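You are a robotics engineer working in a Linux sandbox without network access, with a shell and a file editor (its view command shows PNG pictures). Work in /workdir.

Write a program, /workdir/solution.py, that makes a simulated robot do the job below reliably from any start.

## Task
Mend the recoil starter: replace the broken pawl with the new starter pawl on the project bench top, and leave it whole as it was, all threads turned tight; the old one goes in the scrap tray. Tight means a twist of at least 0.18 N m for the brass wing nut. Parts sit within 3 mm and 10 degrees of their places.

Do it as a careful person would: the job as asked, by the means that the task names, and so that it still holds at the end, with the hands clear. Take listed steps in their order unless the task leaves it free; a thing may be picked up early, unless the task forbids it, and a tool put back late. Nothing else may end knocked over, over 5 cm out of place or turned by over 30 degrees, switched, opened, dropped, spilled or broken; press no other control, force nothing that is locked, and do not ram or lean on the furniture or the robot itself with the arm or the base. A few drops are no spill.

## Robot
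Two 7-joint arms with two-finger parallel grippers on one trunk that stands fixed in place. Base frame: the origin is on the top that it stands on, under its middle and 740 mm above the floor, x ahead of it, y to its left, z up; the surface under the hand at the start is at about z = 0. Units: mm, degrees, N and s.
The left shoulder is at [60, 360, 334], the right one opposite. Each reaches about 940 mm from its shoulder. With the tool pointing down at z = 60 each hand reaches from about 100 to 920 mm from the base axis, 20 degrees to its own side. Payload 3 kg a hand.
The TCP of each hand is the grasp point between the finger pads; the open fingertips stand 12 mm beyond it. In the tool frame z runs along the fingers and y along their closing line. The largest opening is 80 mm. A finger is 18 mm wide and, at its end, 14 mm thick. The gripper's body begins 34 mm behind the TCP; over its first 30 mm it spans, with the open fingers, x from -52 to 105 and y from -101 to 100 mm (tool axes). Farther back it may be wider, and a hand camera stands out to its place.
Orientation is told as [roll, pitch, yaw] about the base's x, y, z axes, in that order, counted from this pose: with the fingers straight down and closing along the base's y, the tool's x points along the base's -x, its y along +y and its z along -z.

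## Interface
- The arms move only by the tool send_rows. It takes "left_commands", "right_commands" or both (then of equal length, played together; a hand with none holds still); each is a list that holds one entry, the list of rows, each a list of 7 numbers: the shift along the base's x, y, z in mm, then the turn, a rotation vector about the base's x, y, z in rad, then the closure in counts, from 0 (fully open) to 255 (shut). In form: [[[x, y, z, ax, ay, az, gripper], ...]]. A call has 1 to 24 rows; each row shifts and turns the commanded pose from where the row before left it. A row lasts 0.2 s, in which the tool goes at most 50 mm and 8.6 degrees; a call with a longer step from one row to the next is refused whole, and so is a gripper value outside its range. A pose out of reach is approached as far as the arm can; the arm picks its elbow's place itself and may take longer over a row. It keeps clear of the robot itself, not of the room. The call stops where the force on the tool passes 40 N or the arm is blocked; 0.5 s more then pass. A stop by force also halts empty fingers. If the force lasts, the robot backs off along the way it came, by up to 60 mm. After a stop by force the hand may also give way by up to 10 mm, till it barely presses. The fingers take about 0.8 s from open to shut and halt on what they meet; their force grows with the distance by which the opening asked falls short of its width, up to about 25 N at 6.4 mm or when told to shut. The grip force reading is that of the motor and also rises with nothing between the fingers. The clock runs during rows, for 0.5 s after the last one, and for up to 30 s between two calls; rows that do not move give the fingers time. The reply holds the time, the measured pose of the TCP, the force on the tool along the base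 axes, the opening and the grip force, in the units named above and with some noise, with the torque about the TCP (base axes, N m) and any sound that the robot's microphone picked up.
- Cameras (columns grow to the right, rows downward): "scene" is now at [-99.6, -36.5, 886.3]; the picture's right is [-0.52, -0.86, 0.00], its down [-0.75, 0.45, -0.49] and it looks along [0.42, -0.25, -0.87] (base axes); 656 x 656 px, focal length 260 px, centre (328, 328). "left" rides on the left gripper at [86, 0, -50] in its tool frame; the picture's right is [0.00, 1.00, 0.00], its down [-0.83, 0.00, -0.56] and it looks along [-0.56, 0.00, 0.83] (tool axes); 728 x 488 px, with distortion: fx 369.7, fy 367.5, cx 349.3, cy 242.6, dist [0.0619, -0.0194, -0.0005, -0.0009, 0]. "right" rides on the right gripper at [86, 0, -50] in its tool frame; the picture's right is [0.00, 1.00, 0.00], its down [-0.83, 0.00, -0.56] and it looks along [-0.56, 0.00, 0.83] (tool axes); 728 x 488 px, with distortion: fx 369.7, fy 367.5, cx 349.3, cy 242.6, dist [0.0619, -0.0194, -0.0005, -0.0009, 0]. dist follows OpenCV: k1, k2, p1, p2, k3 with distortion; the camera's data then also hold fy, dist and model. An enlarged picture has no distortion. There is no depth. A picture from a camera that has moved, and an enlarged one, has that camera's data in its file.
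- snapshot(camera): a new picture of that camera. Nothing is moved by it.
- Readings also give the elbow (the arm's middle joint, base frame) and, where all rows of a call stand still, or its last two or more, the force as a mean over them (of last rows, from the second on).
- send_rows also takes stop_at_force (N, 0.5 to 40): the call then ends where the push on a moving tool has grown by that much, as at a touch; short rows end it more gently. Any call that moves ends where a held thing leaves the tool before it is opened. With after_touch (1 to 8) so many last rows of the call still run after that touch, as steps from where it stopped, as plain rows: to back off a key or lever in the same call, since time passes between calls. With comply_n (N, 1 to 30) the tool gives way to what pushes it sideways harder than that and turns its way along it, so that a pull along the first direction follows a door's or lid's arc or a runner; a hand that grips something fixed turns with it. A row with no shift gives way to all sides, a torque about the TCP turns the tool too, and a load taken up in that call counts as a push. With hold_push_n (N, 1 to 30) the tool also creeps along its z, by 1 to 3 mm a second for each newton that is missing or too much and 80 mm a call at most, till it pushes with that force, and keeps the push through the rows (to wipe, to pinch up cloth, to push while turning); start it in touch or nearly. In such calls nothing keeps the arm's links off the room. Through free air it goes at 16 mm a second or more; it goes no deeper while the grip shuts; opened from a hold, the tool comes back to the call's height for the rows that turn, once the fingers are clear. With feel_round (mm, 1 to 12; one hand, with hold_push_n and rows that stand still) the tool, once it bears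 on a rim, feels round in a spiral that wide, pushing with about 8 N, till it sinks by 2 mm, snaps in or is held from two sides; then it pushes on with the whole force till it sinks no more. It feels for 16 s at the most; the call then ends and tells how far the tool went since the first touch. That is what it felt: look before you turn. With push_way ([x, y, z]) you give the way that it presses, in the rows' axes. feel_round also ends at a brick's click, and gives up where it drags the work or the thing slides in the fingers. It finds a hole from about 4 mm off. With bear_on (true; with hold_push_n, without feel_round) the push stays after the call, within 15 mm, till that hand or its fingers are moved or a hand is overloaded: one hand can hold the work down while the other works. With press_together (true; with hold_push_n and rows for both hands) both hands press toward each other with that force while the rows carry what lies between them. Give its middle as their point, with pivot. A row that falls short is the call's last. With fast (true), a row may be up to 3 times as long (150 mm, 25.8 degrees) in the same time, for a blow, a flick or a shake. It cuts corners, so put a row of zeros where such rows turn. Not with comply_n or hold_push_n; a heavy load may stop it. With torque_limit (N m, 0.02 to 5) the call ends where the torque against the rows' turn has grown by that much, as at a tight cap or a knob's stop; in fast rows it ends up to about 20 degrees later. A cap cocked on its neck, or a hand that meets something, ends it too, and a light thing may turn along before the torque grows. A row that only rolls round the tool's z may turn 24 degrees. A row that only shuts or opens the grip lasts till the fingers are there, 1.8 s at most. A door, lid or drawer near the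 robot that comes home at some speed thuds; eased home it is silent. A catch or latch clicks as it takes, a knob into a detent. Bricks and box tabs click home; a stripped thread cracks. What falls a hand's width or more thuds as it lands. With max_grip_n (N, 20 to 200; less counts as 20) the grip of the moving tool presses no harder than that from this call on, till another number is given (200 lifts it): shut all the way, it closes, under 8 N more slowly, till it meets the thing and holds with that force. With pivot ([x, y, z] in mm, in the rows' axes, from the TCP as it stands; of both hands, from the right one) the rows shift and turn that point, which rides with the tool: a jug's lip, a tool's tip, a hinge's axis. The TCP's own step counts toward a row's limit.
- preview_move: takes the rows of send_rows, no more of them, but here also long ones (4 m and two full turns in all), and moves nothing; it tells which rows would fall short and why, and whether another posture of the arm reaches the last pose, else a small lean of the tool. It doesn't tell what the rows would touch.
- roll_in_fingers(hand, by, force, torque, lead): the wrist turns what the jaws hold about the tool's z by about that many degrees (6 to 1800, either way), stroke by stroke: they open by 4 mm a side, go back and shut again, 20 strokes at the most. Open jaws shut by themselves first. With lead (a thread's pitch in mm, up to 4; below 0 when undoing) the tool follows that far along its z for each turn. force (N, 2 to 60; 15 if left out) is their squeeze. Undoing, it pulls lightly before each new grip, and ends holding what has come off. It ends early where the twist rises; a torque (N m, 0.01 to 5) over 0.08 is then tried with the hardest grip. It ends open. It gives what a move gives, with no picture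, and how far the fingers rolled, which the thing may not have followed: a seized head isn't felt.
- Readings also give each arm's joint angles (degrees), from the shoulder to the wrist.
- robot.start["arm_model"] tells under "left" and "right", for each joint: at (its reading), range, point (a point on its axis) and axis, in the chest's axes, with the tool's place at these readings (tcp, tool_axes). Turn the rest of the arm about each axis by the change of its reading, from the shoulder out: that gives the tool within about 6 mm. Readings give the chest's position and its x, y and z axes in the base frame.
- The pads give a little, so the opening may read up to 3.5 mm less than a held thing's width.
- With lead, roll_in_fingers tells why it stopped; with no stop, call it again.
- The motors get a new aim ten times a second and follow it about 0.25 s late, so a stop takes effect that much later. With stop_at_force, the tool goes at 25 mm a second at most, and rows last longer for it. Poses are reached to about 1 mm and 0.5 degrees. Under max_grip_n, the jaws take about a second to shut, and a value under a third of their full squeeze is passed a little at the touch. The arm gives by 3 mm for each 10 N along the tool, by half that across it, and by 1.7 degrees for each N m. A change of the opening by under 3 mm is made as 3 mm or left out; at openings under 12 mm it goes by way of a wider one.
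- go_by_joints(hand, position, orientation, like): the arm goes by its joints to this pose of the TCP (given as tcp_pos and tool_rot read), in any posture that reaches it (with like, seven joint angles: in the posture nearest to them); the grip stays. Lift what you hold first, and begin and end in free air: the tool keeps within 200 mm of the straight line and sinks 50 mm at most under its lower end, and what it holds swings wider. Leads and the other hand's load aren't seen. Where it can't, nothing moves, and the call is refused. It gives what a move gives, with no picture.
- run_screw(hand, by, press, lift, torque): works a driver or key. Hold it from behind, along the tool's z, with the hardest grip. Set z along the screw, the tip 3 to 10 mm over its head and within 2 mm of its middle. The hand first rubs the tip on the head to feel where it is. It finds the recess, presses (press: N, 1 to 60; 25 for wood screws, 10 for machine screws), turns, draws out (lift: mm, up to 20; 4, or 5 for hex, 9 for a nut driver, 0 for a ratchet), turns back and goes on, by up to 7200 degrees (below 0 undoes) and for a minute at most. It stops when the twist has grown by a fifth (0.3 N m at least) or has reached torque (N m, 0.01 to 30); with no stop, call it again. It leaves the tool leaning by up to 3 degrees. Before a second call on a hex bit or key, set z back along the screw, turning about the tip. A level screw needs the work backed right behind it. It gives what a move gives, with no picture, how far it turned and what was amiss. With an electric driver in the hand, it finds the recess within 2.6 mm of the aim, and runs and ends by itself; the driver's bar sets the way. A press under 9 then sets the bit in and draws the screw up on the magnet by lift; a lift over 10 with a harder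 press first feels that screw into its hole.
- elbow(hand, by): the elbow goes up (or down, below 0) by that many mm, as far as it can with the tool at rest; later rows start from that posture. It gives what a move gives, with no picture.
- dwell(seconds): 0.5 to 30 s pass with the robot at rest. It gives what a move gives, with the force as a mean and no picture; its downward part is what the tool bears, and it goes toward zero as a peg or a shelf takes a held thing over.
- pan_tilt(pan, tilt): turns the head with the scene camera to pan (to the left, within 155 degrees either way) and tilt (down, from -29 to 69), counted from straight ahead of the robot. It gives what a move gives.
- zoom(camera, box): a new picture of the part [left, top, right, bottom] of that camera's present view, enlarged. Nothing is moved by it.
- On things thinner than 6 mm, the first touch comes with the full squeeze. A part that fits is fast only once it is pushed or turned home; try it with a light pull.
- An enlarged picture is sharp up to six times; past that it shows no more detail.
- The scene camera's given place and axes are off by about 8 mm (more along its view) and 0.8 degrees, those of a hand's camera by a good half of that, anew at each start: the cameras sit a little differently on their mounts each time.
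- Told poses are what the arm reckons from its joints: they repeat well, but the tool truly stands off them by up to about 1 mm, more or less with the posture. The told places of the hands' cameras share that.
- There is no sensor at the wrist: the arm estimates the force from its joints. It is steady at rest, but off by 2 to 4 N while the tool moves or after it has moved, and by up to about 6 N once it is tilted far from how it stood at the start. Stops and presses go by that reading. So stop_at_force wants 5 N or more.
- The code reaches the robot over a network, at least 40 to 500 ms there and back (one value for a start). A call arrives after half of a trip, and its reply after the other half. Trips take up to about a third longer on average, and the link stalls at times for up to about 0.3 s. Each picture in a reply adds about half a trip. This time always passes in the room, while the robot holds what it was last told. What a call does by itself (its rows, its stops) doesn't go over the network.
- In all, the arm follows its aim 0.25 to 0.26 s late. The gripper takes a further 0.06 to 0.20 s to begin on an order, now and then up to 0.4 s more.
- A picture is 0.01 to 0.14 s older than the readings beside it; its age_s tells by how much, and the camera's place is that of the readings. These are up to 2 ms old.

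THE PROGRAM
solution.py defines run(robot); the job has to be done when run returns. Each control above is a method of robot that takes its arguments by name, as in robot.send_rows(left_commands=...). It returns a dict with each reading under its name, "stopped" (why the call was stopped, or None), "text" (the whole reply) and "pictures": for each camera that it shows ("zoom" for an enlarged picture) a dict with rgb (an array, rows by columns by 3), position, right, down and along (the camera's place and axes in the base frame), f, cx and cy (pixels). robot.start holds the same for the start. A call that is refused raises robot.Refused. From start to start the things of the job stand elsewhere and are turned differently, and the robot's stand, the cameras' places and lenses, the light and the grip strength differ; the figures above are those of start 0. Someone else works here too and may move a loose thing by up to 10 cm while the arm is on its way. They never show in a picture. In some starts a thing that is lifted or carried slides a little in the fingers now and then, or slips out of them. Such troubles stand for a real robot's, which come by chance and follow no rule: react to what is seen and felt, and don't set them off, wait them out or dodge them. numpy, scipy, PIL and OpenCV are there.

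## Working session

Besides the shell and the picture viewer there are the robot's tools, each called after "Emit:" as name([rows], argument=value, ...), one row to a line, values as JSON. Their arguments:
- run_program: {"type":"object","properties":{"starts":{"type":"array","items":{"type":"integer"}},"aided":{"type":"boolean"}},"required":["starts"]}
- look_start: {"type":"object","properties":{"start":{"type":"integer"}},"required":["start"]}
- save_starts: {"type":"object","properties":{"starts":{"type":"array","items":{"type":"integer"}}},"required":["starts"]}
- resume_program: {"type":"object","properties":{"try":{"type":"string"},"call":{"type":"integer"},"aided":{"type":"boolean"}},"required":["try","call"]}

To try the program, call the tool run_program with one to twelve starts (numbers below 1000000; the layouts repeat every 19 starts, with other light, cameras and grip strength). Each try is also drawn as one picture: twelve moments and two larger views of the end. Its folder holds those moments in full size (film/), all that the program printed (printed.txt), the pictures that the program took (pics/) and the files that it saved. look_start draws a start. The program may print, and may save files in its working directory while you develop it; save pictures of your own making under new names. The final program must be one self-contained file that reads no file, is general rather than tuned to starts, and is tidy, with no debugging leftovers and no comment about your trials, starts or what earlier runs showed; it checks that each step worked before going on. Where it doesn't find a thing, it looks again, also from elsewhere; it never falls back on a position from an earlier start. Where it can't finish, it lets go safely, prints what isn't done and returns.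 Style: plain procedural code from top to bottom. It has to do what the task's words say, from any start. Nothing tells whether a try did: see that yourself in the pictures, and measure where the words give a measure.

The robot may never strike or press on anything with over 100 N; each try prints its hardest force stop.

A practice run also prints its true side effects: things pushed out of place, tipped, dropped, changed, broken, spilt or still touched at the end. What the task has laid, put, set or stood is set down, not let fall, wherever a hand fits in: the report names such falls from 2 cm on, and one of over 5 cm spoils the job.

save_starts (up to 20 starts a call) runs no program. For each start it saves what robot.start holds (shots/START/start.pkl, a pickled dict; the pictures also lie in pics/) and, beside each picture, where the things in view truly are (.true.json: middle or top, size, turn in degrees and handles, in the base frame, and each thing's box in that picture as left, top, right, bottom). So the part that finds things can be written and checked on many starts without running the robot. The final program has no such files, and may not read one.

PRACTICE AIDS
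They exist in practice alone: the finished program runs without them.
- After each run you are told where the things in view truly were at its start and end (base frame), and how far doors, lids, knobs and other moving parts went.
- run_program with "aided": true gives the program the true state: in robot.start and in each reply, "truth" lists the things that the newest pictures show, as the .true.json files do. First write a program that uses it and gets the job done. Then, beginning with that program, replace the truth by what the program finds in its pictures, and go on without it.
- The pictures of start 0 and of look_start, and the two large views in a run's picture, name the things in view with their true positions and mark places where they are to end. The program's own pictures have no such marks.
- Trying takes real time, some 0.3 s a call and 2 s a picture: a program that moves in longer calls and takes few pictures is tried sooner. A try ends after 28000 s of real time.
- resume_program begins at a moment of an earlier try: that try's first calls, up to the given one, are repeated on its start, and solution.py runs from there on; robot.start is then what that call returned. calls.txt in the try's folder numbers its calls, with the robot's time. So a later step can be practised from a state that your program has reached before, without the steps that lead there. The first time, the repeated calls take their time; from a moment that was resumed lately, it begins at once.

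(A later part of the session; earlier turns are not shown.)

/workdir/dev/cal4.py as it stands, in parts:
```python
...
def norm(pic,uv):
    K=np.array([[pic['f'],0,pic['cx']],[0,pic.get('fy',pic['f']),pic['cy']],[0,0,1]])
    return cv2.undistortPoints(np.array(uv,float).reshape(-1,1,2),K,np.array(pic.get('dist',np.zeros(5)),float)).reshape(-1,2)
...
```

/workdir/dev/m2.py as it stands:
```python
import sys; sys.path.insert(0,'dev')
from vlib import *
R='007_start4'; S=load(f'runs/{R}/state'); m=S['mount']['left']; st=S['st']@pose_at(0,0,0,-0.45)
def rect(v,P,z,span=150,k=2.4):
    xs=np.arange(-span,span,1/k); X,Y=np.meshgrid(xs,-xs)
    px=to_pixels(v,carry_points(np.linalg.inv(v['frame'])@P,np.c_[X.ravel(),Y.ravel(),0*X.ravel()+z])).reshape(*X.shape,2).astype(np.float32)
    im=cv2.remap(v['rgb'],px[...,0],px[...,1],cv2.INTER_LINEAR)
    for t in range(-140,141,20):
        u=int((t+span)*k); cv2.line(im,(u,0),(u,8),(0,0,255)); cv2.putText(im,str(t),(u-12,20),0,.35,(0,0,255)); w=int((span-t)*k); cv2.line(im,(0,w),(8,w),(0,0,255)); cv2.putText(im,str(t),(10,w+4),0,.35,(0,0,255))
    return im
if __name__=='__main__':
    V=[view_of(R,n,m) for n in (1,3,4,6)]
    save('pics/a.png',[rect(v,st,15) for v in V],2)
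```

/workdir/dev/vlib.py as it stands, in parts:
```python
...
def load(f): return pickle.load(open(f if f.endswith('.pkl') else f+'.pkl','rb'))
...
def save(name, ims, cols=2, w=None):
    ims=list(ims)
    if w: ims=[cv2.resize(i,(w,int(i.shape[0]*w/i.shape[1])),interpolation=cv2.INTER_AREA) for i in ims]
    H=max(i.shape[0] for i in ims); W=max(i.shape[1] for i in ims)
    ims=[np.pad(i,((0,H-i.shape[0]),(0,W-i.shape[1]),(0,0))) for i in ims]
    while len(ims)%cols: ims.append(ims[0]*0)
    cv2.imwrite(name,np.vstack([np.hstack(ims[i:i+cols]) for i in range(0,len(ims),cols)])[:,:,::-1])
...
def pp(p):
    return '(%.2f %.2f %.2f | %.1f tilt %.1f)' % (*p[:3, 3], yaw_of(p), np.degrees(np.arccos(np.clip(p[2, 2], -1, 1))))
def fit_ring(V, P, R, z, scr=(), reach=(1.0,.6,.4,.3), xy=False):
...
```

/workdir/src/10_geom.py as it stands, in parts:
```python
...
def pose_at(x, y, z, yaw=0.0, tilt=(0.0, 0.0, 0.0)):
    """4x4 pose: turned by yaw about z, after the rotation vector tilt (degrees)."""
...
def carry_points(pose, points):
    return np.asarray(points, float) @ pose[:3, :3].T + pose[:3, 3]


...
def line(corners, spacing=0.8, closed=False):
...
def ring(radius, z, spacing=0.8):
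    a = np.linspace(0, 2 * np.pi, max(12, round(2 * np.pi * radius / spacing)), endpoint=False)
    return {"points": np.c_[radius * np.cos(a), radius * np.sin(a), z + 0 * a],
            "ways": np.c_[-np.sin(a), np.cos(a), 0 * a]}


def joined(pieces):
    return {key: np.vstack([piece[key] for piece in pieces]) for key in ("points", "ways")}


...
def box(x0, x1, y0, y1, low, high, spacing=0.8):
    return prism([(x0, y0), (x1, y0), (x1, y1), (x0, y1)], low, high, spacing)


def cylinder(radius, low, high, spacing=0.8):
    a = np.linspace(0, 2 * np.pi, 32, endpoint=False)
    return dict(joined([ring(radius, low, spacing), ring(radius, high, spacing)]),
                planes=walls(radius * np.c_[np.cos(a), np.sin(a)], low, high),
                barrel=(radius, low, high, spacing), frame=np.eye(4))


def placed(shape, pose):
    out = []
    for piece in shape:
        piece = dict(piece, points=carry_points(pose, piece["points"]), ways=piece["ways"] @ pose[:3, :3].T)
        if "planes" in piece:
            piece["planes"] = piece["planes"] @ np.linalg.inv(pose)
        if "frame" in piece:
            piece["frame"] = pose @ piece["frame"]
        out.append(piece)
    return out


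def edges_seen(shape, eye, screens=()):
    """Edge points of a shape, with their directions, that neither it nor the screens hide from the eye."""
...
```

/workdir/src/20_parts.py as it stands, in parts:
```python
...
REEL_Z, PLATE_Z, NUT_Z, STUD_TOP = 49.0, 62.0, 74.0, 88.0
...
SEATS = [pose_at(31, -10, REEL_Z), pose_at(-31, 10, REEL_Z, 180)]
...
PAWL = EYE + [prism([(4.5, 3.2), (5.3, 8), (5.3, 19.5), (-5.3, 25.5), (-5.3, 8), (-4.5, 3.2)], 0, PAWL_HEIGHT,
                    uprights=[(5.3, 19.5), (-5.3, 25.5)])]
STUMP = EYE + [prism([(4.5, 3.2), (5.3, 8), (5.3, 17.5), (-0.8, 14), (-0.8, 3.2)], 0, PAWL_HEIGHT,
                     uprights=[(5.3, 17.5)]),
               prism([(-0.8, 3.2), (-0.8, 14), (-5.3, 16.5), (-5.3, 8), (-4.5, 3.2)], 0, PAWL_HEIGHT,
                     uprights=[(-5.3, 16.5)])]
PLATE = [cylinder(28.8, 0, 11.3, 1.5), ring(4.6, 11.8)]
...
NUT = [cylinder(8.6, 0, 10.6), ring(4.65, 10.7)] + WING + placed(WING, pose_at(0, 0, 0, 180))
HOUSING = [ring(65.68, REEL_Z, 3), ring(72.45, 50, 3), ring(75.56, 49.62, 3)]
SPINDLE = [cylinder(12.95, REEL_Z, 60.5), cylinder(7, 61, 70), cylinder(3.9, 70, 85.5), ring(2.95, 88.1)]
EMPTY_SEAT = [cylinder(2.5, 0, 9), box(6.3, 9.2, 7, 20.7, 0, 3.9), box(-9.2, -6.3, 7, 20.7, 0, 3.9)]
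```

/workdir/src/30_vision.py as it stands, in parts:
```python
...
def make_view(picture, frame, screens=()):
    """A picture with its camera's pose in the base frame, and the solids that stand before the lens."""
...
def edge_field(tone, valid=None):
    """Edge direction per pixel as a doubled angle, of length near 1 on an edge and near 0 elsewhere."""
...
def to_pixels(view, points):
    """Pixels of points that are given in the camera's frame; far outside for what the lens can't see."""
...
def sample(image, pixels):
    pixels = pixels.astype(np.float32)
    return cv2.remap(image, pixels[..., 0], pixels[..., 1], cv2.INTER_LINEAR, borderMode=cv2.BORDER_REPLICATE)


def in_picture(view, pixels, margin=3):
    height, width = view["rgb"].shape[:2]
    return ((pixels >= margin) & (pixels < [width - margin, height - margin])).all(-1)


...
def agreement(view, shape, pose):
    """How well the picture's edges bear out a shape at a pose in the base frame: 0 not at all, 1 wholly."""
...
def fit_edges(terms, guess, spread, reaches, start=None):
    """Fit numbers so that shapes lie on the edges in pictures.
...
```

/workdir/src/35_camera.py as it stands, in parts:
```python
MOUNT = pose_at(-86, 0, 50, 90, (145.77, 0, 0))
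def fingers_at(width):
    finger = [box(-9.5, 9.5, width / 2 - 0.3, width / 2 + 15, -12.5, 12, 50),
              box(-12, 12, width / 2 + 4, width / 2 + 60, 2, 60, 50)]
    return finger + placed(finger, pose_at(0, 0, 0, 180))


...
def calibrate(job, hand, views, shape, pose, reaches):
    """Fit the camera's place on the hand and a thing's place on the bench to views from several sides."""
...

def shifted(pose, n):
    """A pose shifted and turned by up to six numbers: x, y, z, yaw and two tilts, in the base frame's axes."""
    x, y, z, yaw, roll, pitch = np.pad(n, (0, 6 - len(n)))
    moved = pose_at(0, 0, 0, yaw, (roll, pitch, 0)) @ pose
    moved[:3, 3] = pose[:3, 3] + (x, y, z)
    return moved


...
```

View /workdir/pics/a.png

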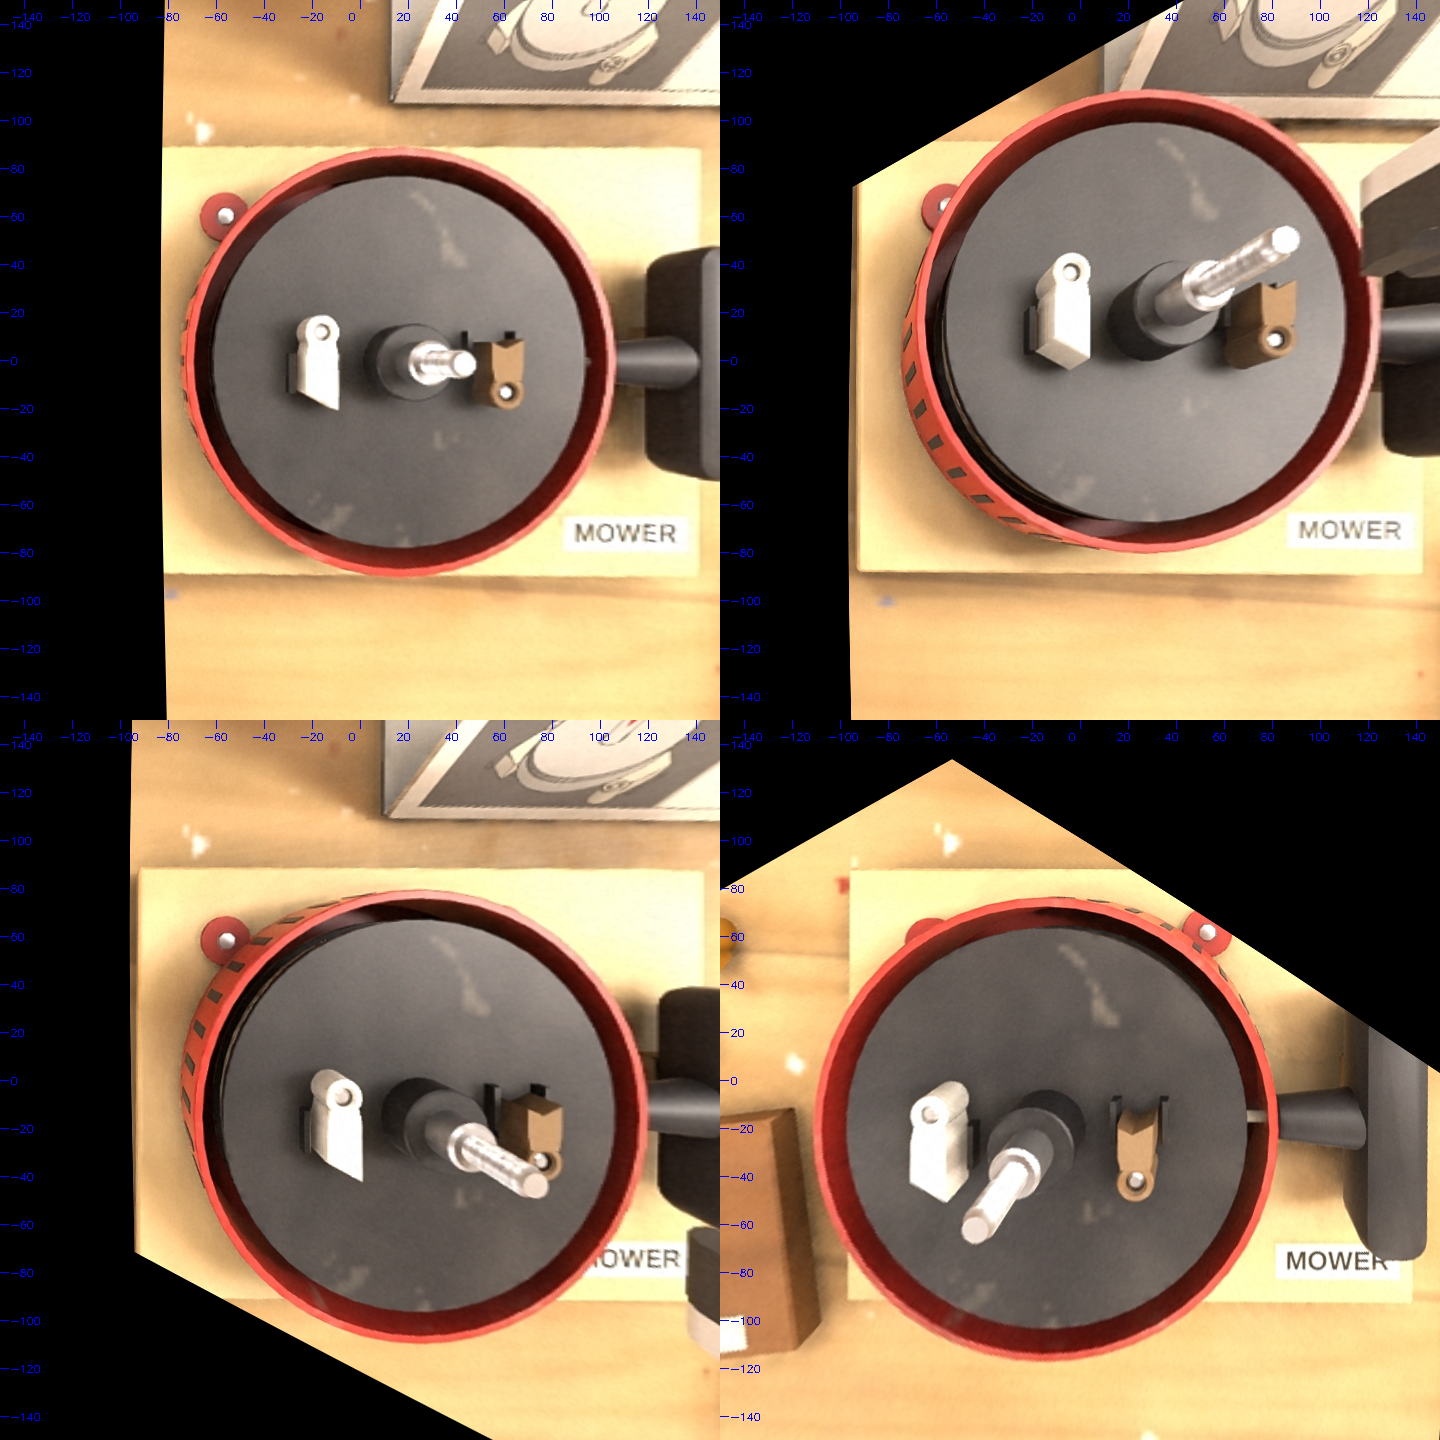

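```bash
cd /workdir; cat >> dev/vlib.py <<'EOF'
def fit_box(V, P, b, scr=(), reach=(3,2,1.5,1,.6), spread=3, top_only=False):
    b=np.array(b,float); sh=[box(*b,2)]
    if top_only: sh=[line([(b[0],b[2],b[5]),(b[1],b[2],b[5]),(b[1],b[3],b[5]),(b[0],b[3],b[5])],2,True)]
    def A(y):
        M=np.eye(4)
        for i in range(3):
            s=(y[2*i+1]-y[2*i])/(b[2*i+1]-b[2*i]); M[i,i]=s; M[i,3]=y[2*i]-s*b[2*i]
        return M
    def terms(y):
        o=[]
        for v,p in zip(V,P):
            C=np.linalg.inv(v['frame'])@p
            o.append((dict(v,screens=v['screens']+placed(scr,C)),sh,C@A(y)))
        return o
    return fit_edges(terms,b,[spread]*6,reach)
def old_view(run,name,mount):
    p=load(f'runs/{run}/{name}'); H=pose_at(*p['tcp']); H[:3,:3]=Rotation.from_euler('xyz',p['rot'],degrees=True).as_matrix()
    v=make_view(p,H@mount,placed(fingers_at(p['width']),np.linalg.inv(mount))); v.update(hand=H,truth=p['truth'],width=p['width']); return v
EOF
cat > dev/m3.py <<'EOF'
import sys; sys.path.insert(0,'dev')
from vlib import *
from m2 import rect
CLOSED=HOUSING+placed(PLATE[:1],pose_at(0,0,PLATE_Z))+placed(NUT,pose_at(0,0,NUT_Z))+placed(PAWL,SEATS[1])+placed(STUMP,SEATS[0])
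scr=[cylinder(75,18,50)]
ims=[]; out={}
for s in [0,8,9,11,15,16]:
    V=[old_view(f'006_start{s}',n,MOUNT) for n in ['v0','v1','v2','v3','v4','v5']]
    t=[x for x in V[0]['truth'] if x['name']=='guide plate'][0]
    job=dict(mount=dict(left=MOUNT)); st=pose_at(*t['centre'][:2],0,t['yaw'])
    st=calibrate(job,'left',V,[HOUSING[0]]+placed(PLATE[:1],pose_at(0,0,PLATE_Z)),st,(10,8,6,4,3))
    st=calibrate(job,'left',V,CLOSED,st,(3,2,1.5,1,.6,.6))
    out[s]=(job['mount']['left'],st)
    P=[st]*6
    print(s,pp(st),t['yaw'],pp(job['mount']['left']))
    print('  board',fit_box(V,P,[-93,137,-88,88,0,18],scr+[box(108,132,-40,40,22,45)],top_only=True),'handle',fit_box(V,P,[110,131,-39,39,22,44],scr))
    print('  lugs',*[fit_ring(V,[st@pose_at(x,y,0)]*6,10,21,placed(scr,pose_at(-x,-y,0)),(3,2,1.5,1,.6),True)+[0,0,x,y] for x,y in[(-58,58),(58,58),(0,-82)]])
    ims.append(rect(V[4],st,20))
pickle.dump(out,open('dev/cal6b.pkl','wb'))
V=old_view('006_start16','v1',out[16][0]); ims[3]=rect(V,out[16][1],20)
save('pics/a.png',ims[:4],2)
EOF
python dev/m3.py
```

```text
0 (257.07 -300.33 0.00 | -21.0 tilt 0.0) -21.0 (-85.20 2.60 46.61 | 89.7 tilt 145.3)
  board [-92.54 136.71 -87.6   87.64  -0.    19.05] handle [105.8  124.28 -39.37  40.11  27.24  50.23]
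  lugs [ 10.13  21.83 -57.76  57.72] [ 9.57 20.72 57.57 57.32] [  9.75  20.95   0.07 -81.79]
8 (363.32 -204.77 0.00 | -27.5 tilt 0.0) -28.0 (-86.78 0.33 44.49 | 90.3 tilt 145.8)
  board [-92.46 136.75 -87.5   87.59   0.    19.25] handle [111.16 130.83 -40.04  39.7   22.12  44.58]
  lugs [ 10.11  21.79 -57.82  57.6 ] [10.13 21.06 57.81 58.18] [  9.86  20.91   0.06 -81.72]
9 (304.90 -297.19 0.00 | -51.4 tilt 0.0) -52.0 (-87.29 -1.88 49.62 | 89.8 tilt 145.7)
  board [-92.55 136.38 -87.45  87.67  -0.    19.2 ] handle [104.52 123.73 -39.56  40.23  30.24  51.02]
  lugs [ 10.2   21.54 -57.76  57.54] [ 9.55 20.91 57.81 58.09] [  9.68  20.91   0.08 -81.26]
11 (405.30 -178.86 0.00 | -50.5 tilt 0.0) -51.0 (-85.22 5.16 51.21 | 90.0 tilt 146.1)
  board [-92.52 136.65 -87.57  87.87   0.    19.14] handle [104.68 123.75 -39.33  40.57  30.36  51.02]
  lugs [ 10.18  20.93 -57.87  57.52] [10.22 21.08 58.07 58.16] [ 10.06  21.06  -0.07 -82.62]
15 (266.26 -297.03 0.00 | -62.1 tilt 0.0) -62.0 (-83.76 2.64 51.94 | 90.1 tilt 145.8)
  board [-92.46 136.68 -87.66  87.76  -0.    19.09] handle [104.33 123.38 -39.86  40.2   30.6   51.26]
  lugs [ 10.18  21.74 -57.68  57.47] [ 9.47 21.05 58.13 57.71] [  9.22  20.52  -0.47 -81.33]
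16 (424.56 -243.89 0.00 | -35.6 tilt 0.0) -36.0 (-80.61 -1.63 49.51 | 89.8 tilt 145.7)
  board [-92.68 136.66 -87.64  87.71   0.    18.96] handle [107.39 125.84 -40.33  41.03  24.49  49.03]
  lugs [ 10.16  21.97 -57.9   57.53] [10.77 21.51 58.56 58.24] [  9.37  20.79  -0.39 -81.37]
```

View /workdir/pics/a.png

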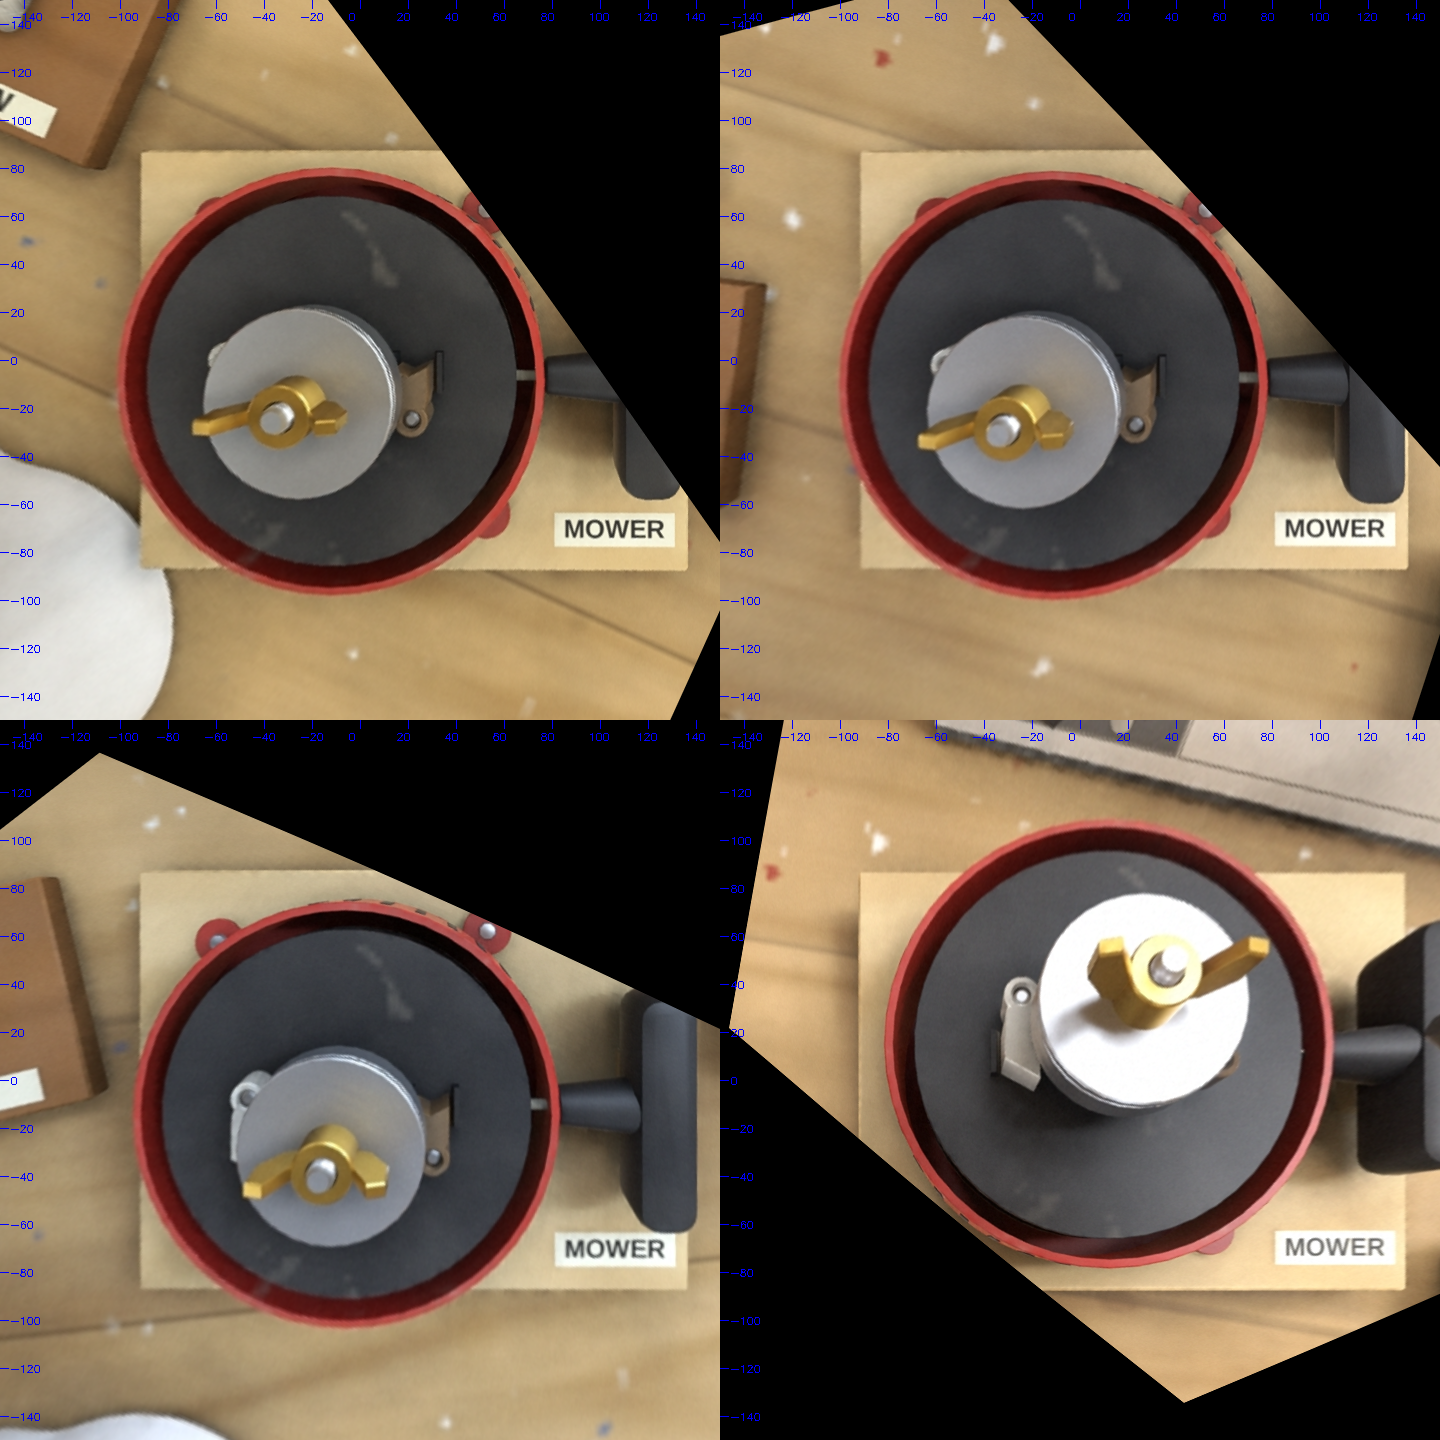

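```bash
cd /workdir; python - <<'EOF'
s=open('src/10_geom.py').read()
s=s.replace('''def placed(shape, pose):''','''def screen(piece):
    """A solid that only hides what is behind it."""
    return {"points": np.zeros((0, 3)), "ways": np.zeros((0, 3)), "planes": piece["planes"]}


def placed(shape, pose):''')
open('src/10_geom.py','w').write(s)
s=open('src/20_parts.py').read()
s=s.replace('''HOUSING = [ring(65.68, REEL_Z, 3), ring(72.45, 50, 3), ring(75.56, 49.62, 3)]
''','''RIM = [ring(65.68, REEL_Z, 3), ring(72.45, 50, 3), ring(75.56, 49.62, 3)]
HOUSING = RIM + [screen(cylinder(75, 20, 48.5)), screen(box(75, 127, -9, 9, 28, 48)),
                 screen(box(104, 128, -41, 41, 24, 51)),
                 line([(-92.5, -87.6, 19.1), (136.6, -87.6, 19.1), (136.6, 87.6, 19.1), (-92.5, 87.6, 19.1)], 4, True)]
for lug in (-57.8, 57.7), (57.8, 57.7), (57.8, -57.7):
    HOUSING += placed([ring(10.1, 21.5, 1.5)], pose_at(*lug, 0))
''')
s+='''TRAY = [line([(side * x, end * y, 30) for side, end in ((1, 1), (-1, 1), (-1, -1), (1, -1))], 3, True)
        for x, y in ((70, 55), (65, 50))]
'''
open('src/20_parts.py','w').write(s)
EOF
cat > src/32_search.py <<'EOF'
def shifted(pose, numbers):
    """A pose shifted and turned by up to six numbers: x, y, z, yaw and two tilts, in the base frame's axes."""
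    x, y, z, yaw, roll, pitch = np.pad(numbers, (0, 6 - len(numbers)))
    moved = pose_at(0, 0, 0, yaw, (roll, pitch, 0)) @ pose
    moved[:3, 3] = pose[:3, 3] + (x, y, z)
    return moved


def refine(views, shape, pose, spread=(5, 5, 0.5, 8), reaches=(2.5, 1.5, 1.0, 0.6, 0.6)):
    """How well a shape fits the views near a given pose, and the pose at which it fits best."""
    backs = [np.linalg.inv(view["frame"]) for view in views]

    def terms(numbers):
        return [(view, shape, back @ shifted(pose, numbers)) for view, back in zip(views, backs)]

    pose = shifted(pose, fit_edges(terms, np.zeros(len(spread)), spread, reaches))
    return np.mean([agreement(view, shape, pose) for view in views]), pose


def candidates(view, shape, pose, radius, turn):
    """Slide a shape over the level it lies on, by up to radius and turned by up to turn either way.
    Returns the best match of each patch as (score, pose), the best first."""
    eye, back, middle = view["frame"][:3, 3], np.linalg.inv(view["frame"]), pose[:3, 3]
    points = carry_points(pose, joined(shape)["points"])
    level, size = np.median(points[:, 2]), np.hypot(*(points - middle)[:, :2].T).max()
    grain = max(1.0, size / 70)
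    patches = int(np.ceil(radius / max(0.15 * (eye[2] - level), 15)))
    side, pad = int(2 * radius / patches / grain) + 1, int((1.1 * size + 15) / grain)
    cells = (np.arange(patches * side + 2 * pad) - pad - patches * side // 2) * grain
    xs, ys = np.meshgrid(middle[0] + cells, middle[1] + cells)
    pixels = to_pixels(view, carry_points(back, np.c_[xs.ravel(), ys.ravel(), np.full(xs.size, level)]))
    pixels = pixels.reshape(*xs.shape, 2)
    valid = in_picture(view, pixels)
    if not valid.any():
        return []
    blur = max(0.3, 0.4 * grain * view["lens"][0] / np.linalg.norm(eye - middle))
    tone = sample(cv2.GaussianBlur(view["tone"], (0, 0), blur), pixels)
    field, _ = edge_field(cv2.GaussianBlur(tone, (0, 0), 0.7), valid)
    steps = int(np.radians(turn) * size / (2 * grain) + 0.5)
    found = []
    for row, column in np.ndindex(patches, patches):
        centre = row * side + pad + side // 2, column * side + pad + side // 2
        shift = np.array([cells[centre[1]], cells[centre[0]]])
        if np.linalg.norm(shift) > radius + side * grain / 2 or not valid[centre]:
            continue
        patch = field[row * side:(row + 1) * side + 2 * pad, column * side:(column + 1) * side + 2 * pad]
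        best = (0.0, pose)
        for yaw in np.arange(-steps, steps + 1) * turn / max(steps, 1):
            trial = shifted(pose, [*shift, 0, yaw])
            points, ways = edges_seen(shape, carry_points(np.linalg.inv(trial), eye))
            rays = [carry_points(trial, ends) - eye for ends in (points, points + 0.1 * ways)]
            here, next_ = ((eye + ray * (level - eye[2]) / ray[:, 2:] - trial[:3, 3])[:, :2] for ray in rays)
            across = 2 * np.arctan2(*(next_ - here).T[::-1]) + np.pi
            cell = np.clip(np.round(here / grain).astype(int) + pad, 0, 2 * pad)
            stencil = np.zeros((2 * pad + 1, 2 * pad + 1, 2), np.float32)
            np.add.at(stencil, (cell[:, 1], cell[:, 0]), np.c_[np.cos(across), np.sin(across)] / len(cell))
            _, score, _, peak = cv2.minMaxLoc(cv2.matchTemplate(patch, stencil, cv2.TM_CCORR))
            if score > best[0]:
                best = (score, shifted(trial, (np.array(peak) - side // 2) * grain))
        found.append(best)
    return sorted(found, key=lambda match: -match[0])


def locate(view, shape, pose, radius, turn, spread=(5, 5, 0.5, 8)):
    """The agreement and the pose of a shape's best match within a radius and a turn of a pose."""
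    matches = [refine([view], shape, trial, spread) for _, trial in candidates(view, shape, pose, radius, turn)[:3]]
    return max(matches, key=lambda match: match[0], default=(0.0, pose))
EOF
python - <<'EOF'
s=open('/workdir/src/35_camera.py').read()
s=s[:s.index('def shifted')].rstrip()+'\n'
open('/workdir/src/35_camera.py','w').write(s)
EOF
cat > dev/t1.py <<'EOF'
import sys,time; sys.path.insert(0,'dev')
from vlib import *
CLOSED=HOUSING+placed(PLATE[:1],pose_at(0,0,PLATE_Z))
C=load('dev/cal6b')
for s in [0,8,9,11,15,16]:
    for n in ['v0','f']:
        v=old_view(f'006_start{s}',n,MOUNT); t=time.time()
        a,p=locate(v,RIM+placed(PLATE[:1],pose_at(0,0,PLATE_Z)),pose_at(330,-230,0),250,0,(8,8,5)); t1=time.time()
        c=candidates(v,CLOSED,p,6,180)
        b,q=locate(v,CLOSED,p,6,180,(8,8,5,5))
        print(s,n,round(a,2),pp(p),round(b,2),pp(q),pp(C[s][1]),'%.1f %.1f'%(t1-t,time.time()-t1))
    v=old_view(f'006_start{s}','tray',MOUNT); t=time.time()
    a,p=locate(v,TRAY,pose_at(480,-430,0),120,90,(8,8,5,5)); print('  tray',round(a,2),pp(p),[(x['centre'],x['yaw']) for x in v['truth'] if x['name']=='scrap tray'],'%.1f'%(time.time()-t))
EOF
python dev/t1.py
```

```text
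0 v0 0.93 (254.31 -300.42 2.79 | 0.0 tilt 0.0) 0.92 (254.32 -300.36 2.80 | -20.7 tilt 0.0) (257.07 -300.33 0.00 | -21.0 tilt 0.0) 0.3 1.5
0 f 0.21 (327.37 -173.32 0.37 | 0.0 tilt 0.0) 0.17 (326.81 -175.46 -0.23 | 172.0 tilt 0.0) (257.07 -300.33 0.00 | -21.0 tilt 0.0) 0.3 1.5
  tray 0.85 (476.85 -446.25 3.38 | -54.7 tilt 0.0) [([485.0, -452.0, 15.0], -55.0)] 5.8
8 v0 0.69 (367.71 -206.73 -2.22 | 0.0 tilt 0.0) 0.6 (367.70 -206.74 -2.24 | -27.9 tilt 0.0) (363.32 -204.77 0.00 | -27.5 tilt 0.0) 0.2 1.5
8 f 0.56 (366.95 -208.22 0.81 | 0.0 tilt 0.0) 0.66 (366.54 -210.13 -0.37 | -27.8 tilt 0.0) (363.32 -204.77 0.00 | -27.5 tilt 0.0) 0.3 1.4
  tray 0.8 (488.81 -448.88 1.92 | -34.8 tilt 0.0) [([492.0, -447.0, 15.0], -35.0)] 5.7
9 v0 0.92 (307.78 -296.36 0.40 | 0.0 tilt 0.0) 0.91 (307.81 -296.34 0.41 | -51.0 tilt 0.0) (304.90 -297.19 0.00 | -51.4 tilt 0.0) 0.2 1.5
9 f 0.2 (217.50 -62.99 -0.68 | 0.0 tilt 0.0) 0.16 (221.75 -62.29 -0.83 | 131.0 tilt 0.0) (304.90 -297.19 0.00 | -51.4 tilt 0.0) 0.3 1.5
  tray 0.66 (502.74 -454.12 0.90 | -54.4 tilt 0.0) [([501.0, -452.0, 15.0], -54.0)] 5.8
11 v0 0.91 (402.57 -181.66 -0.54 | 0.0 tilt 0.0) 0.9 (402.62 -181.63 -0.47 | -50.2 tilt 0.0) (405.30 -178.86 0.00 | -50.5 tilt 0.0) 0.2 1.5
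11 f 0.83 (401.60 -179.33 0.94 | 0.0 tilt 0.0) 0.8 (401.48 -179.02 1.08 | -50.0 tilt 0.0) (405.30 -178.86 0.00 | -50.5 tilt 0.0) 0.3 1.4
  tray 0.74 (499.84 -459.06 2.05 | -69.7 tilt 0.0) [([506.0, -456.0, 15.0], -70.0)] 5.7
15 v0 0.93 (262.72 -296.65 -1.66 | 0.0 tilt 0.0) 0.93 (262.72 -296.65 -1.61 | -62.2 tilt 0.0) (266.26 -297.03 0.00 | -62.1 tilt 0.0) 0.2 1.5
15 f 0.25 (217.79 -65.88 -0.96 | 0.0 tilt 0.0) 0.22 (220.39 -64.99 -1.76 | -143.0 tilt 0.0) (266.26 -297.03 0.00 | -62.1 tilt 0.0) 0.3 1.5
  tray 0.81 (512.26 -431.66 3.60 | -57.2 tilt 0.0) [([516.0, -435.0, 15.0], -58.0)] 4.4
16 v0 0.93 (420.26 -240.06 0.79 | 0.0 tilt 0.0) 0.92 (420.24 -240.10 0.76 | -35.4 tilt 0.0) (424.56 -243.89 0.00 | -35.6 tilt 0.0) 0.2 1.5
16 f 0.5 (385.10 -179.67 0.09 | 0.0 tilt 0.0) 0.41 (389.86 -183.29 -1.11 | -151.6 tilt 0.0) (424.56 -243.89 0.00 | -35.6 tilt 0.0) 0.3 1.4
  tray 0.69 (560.73 -491.84 2.56 | -29.9 tilt 0.0) [([560.0, -486.0, 15.0], -30.0)] 3.7
```

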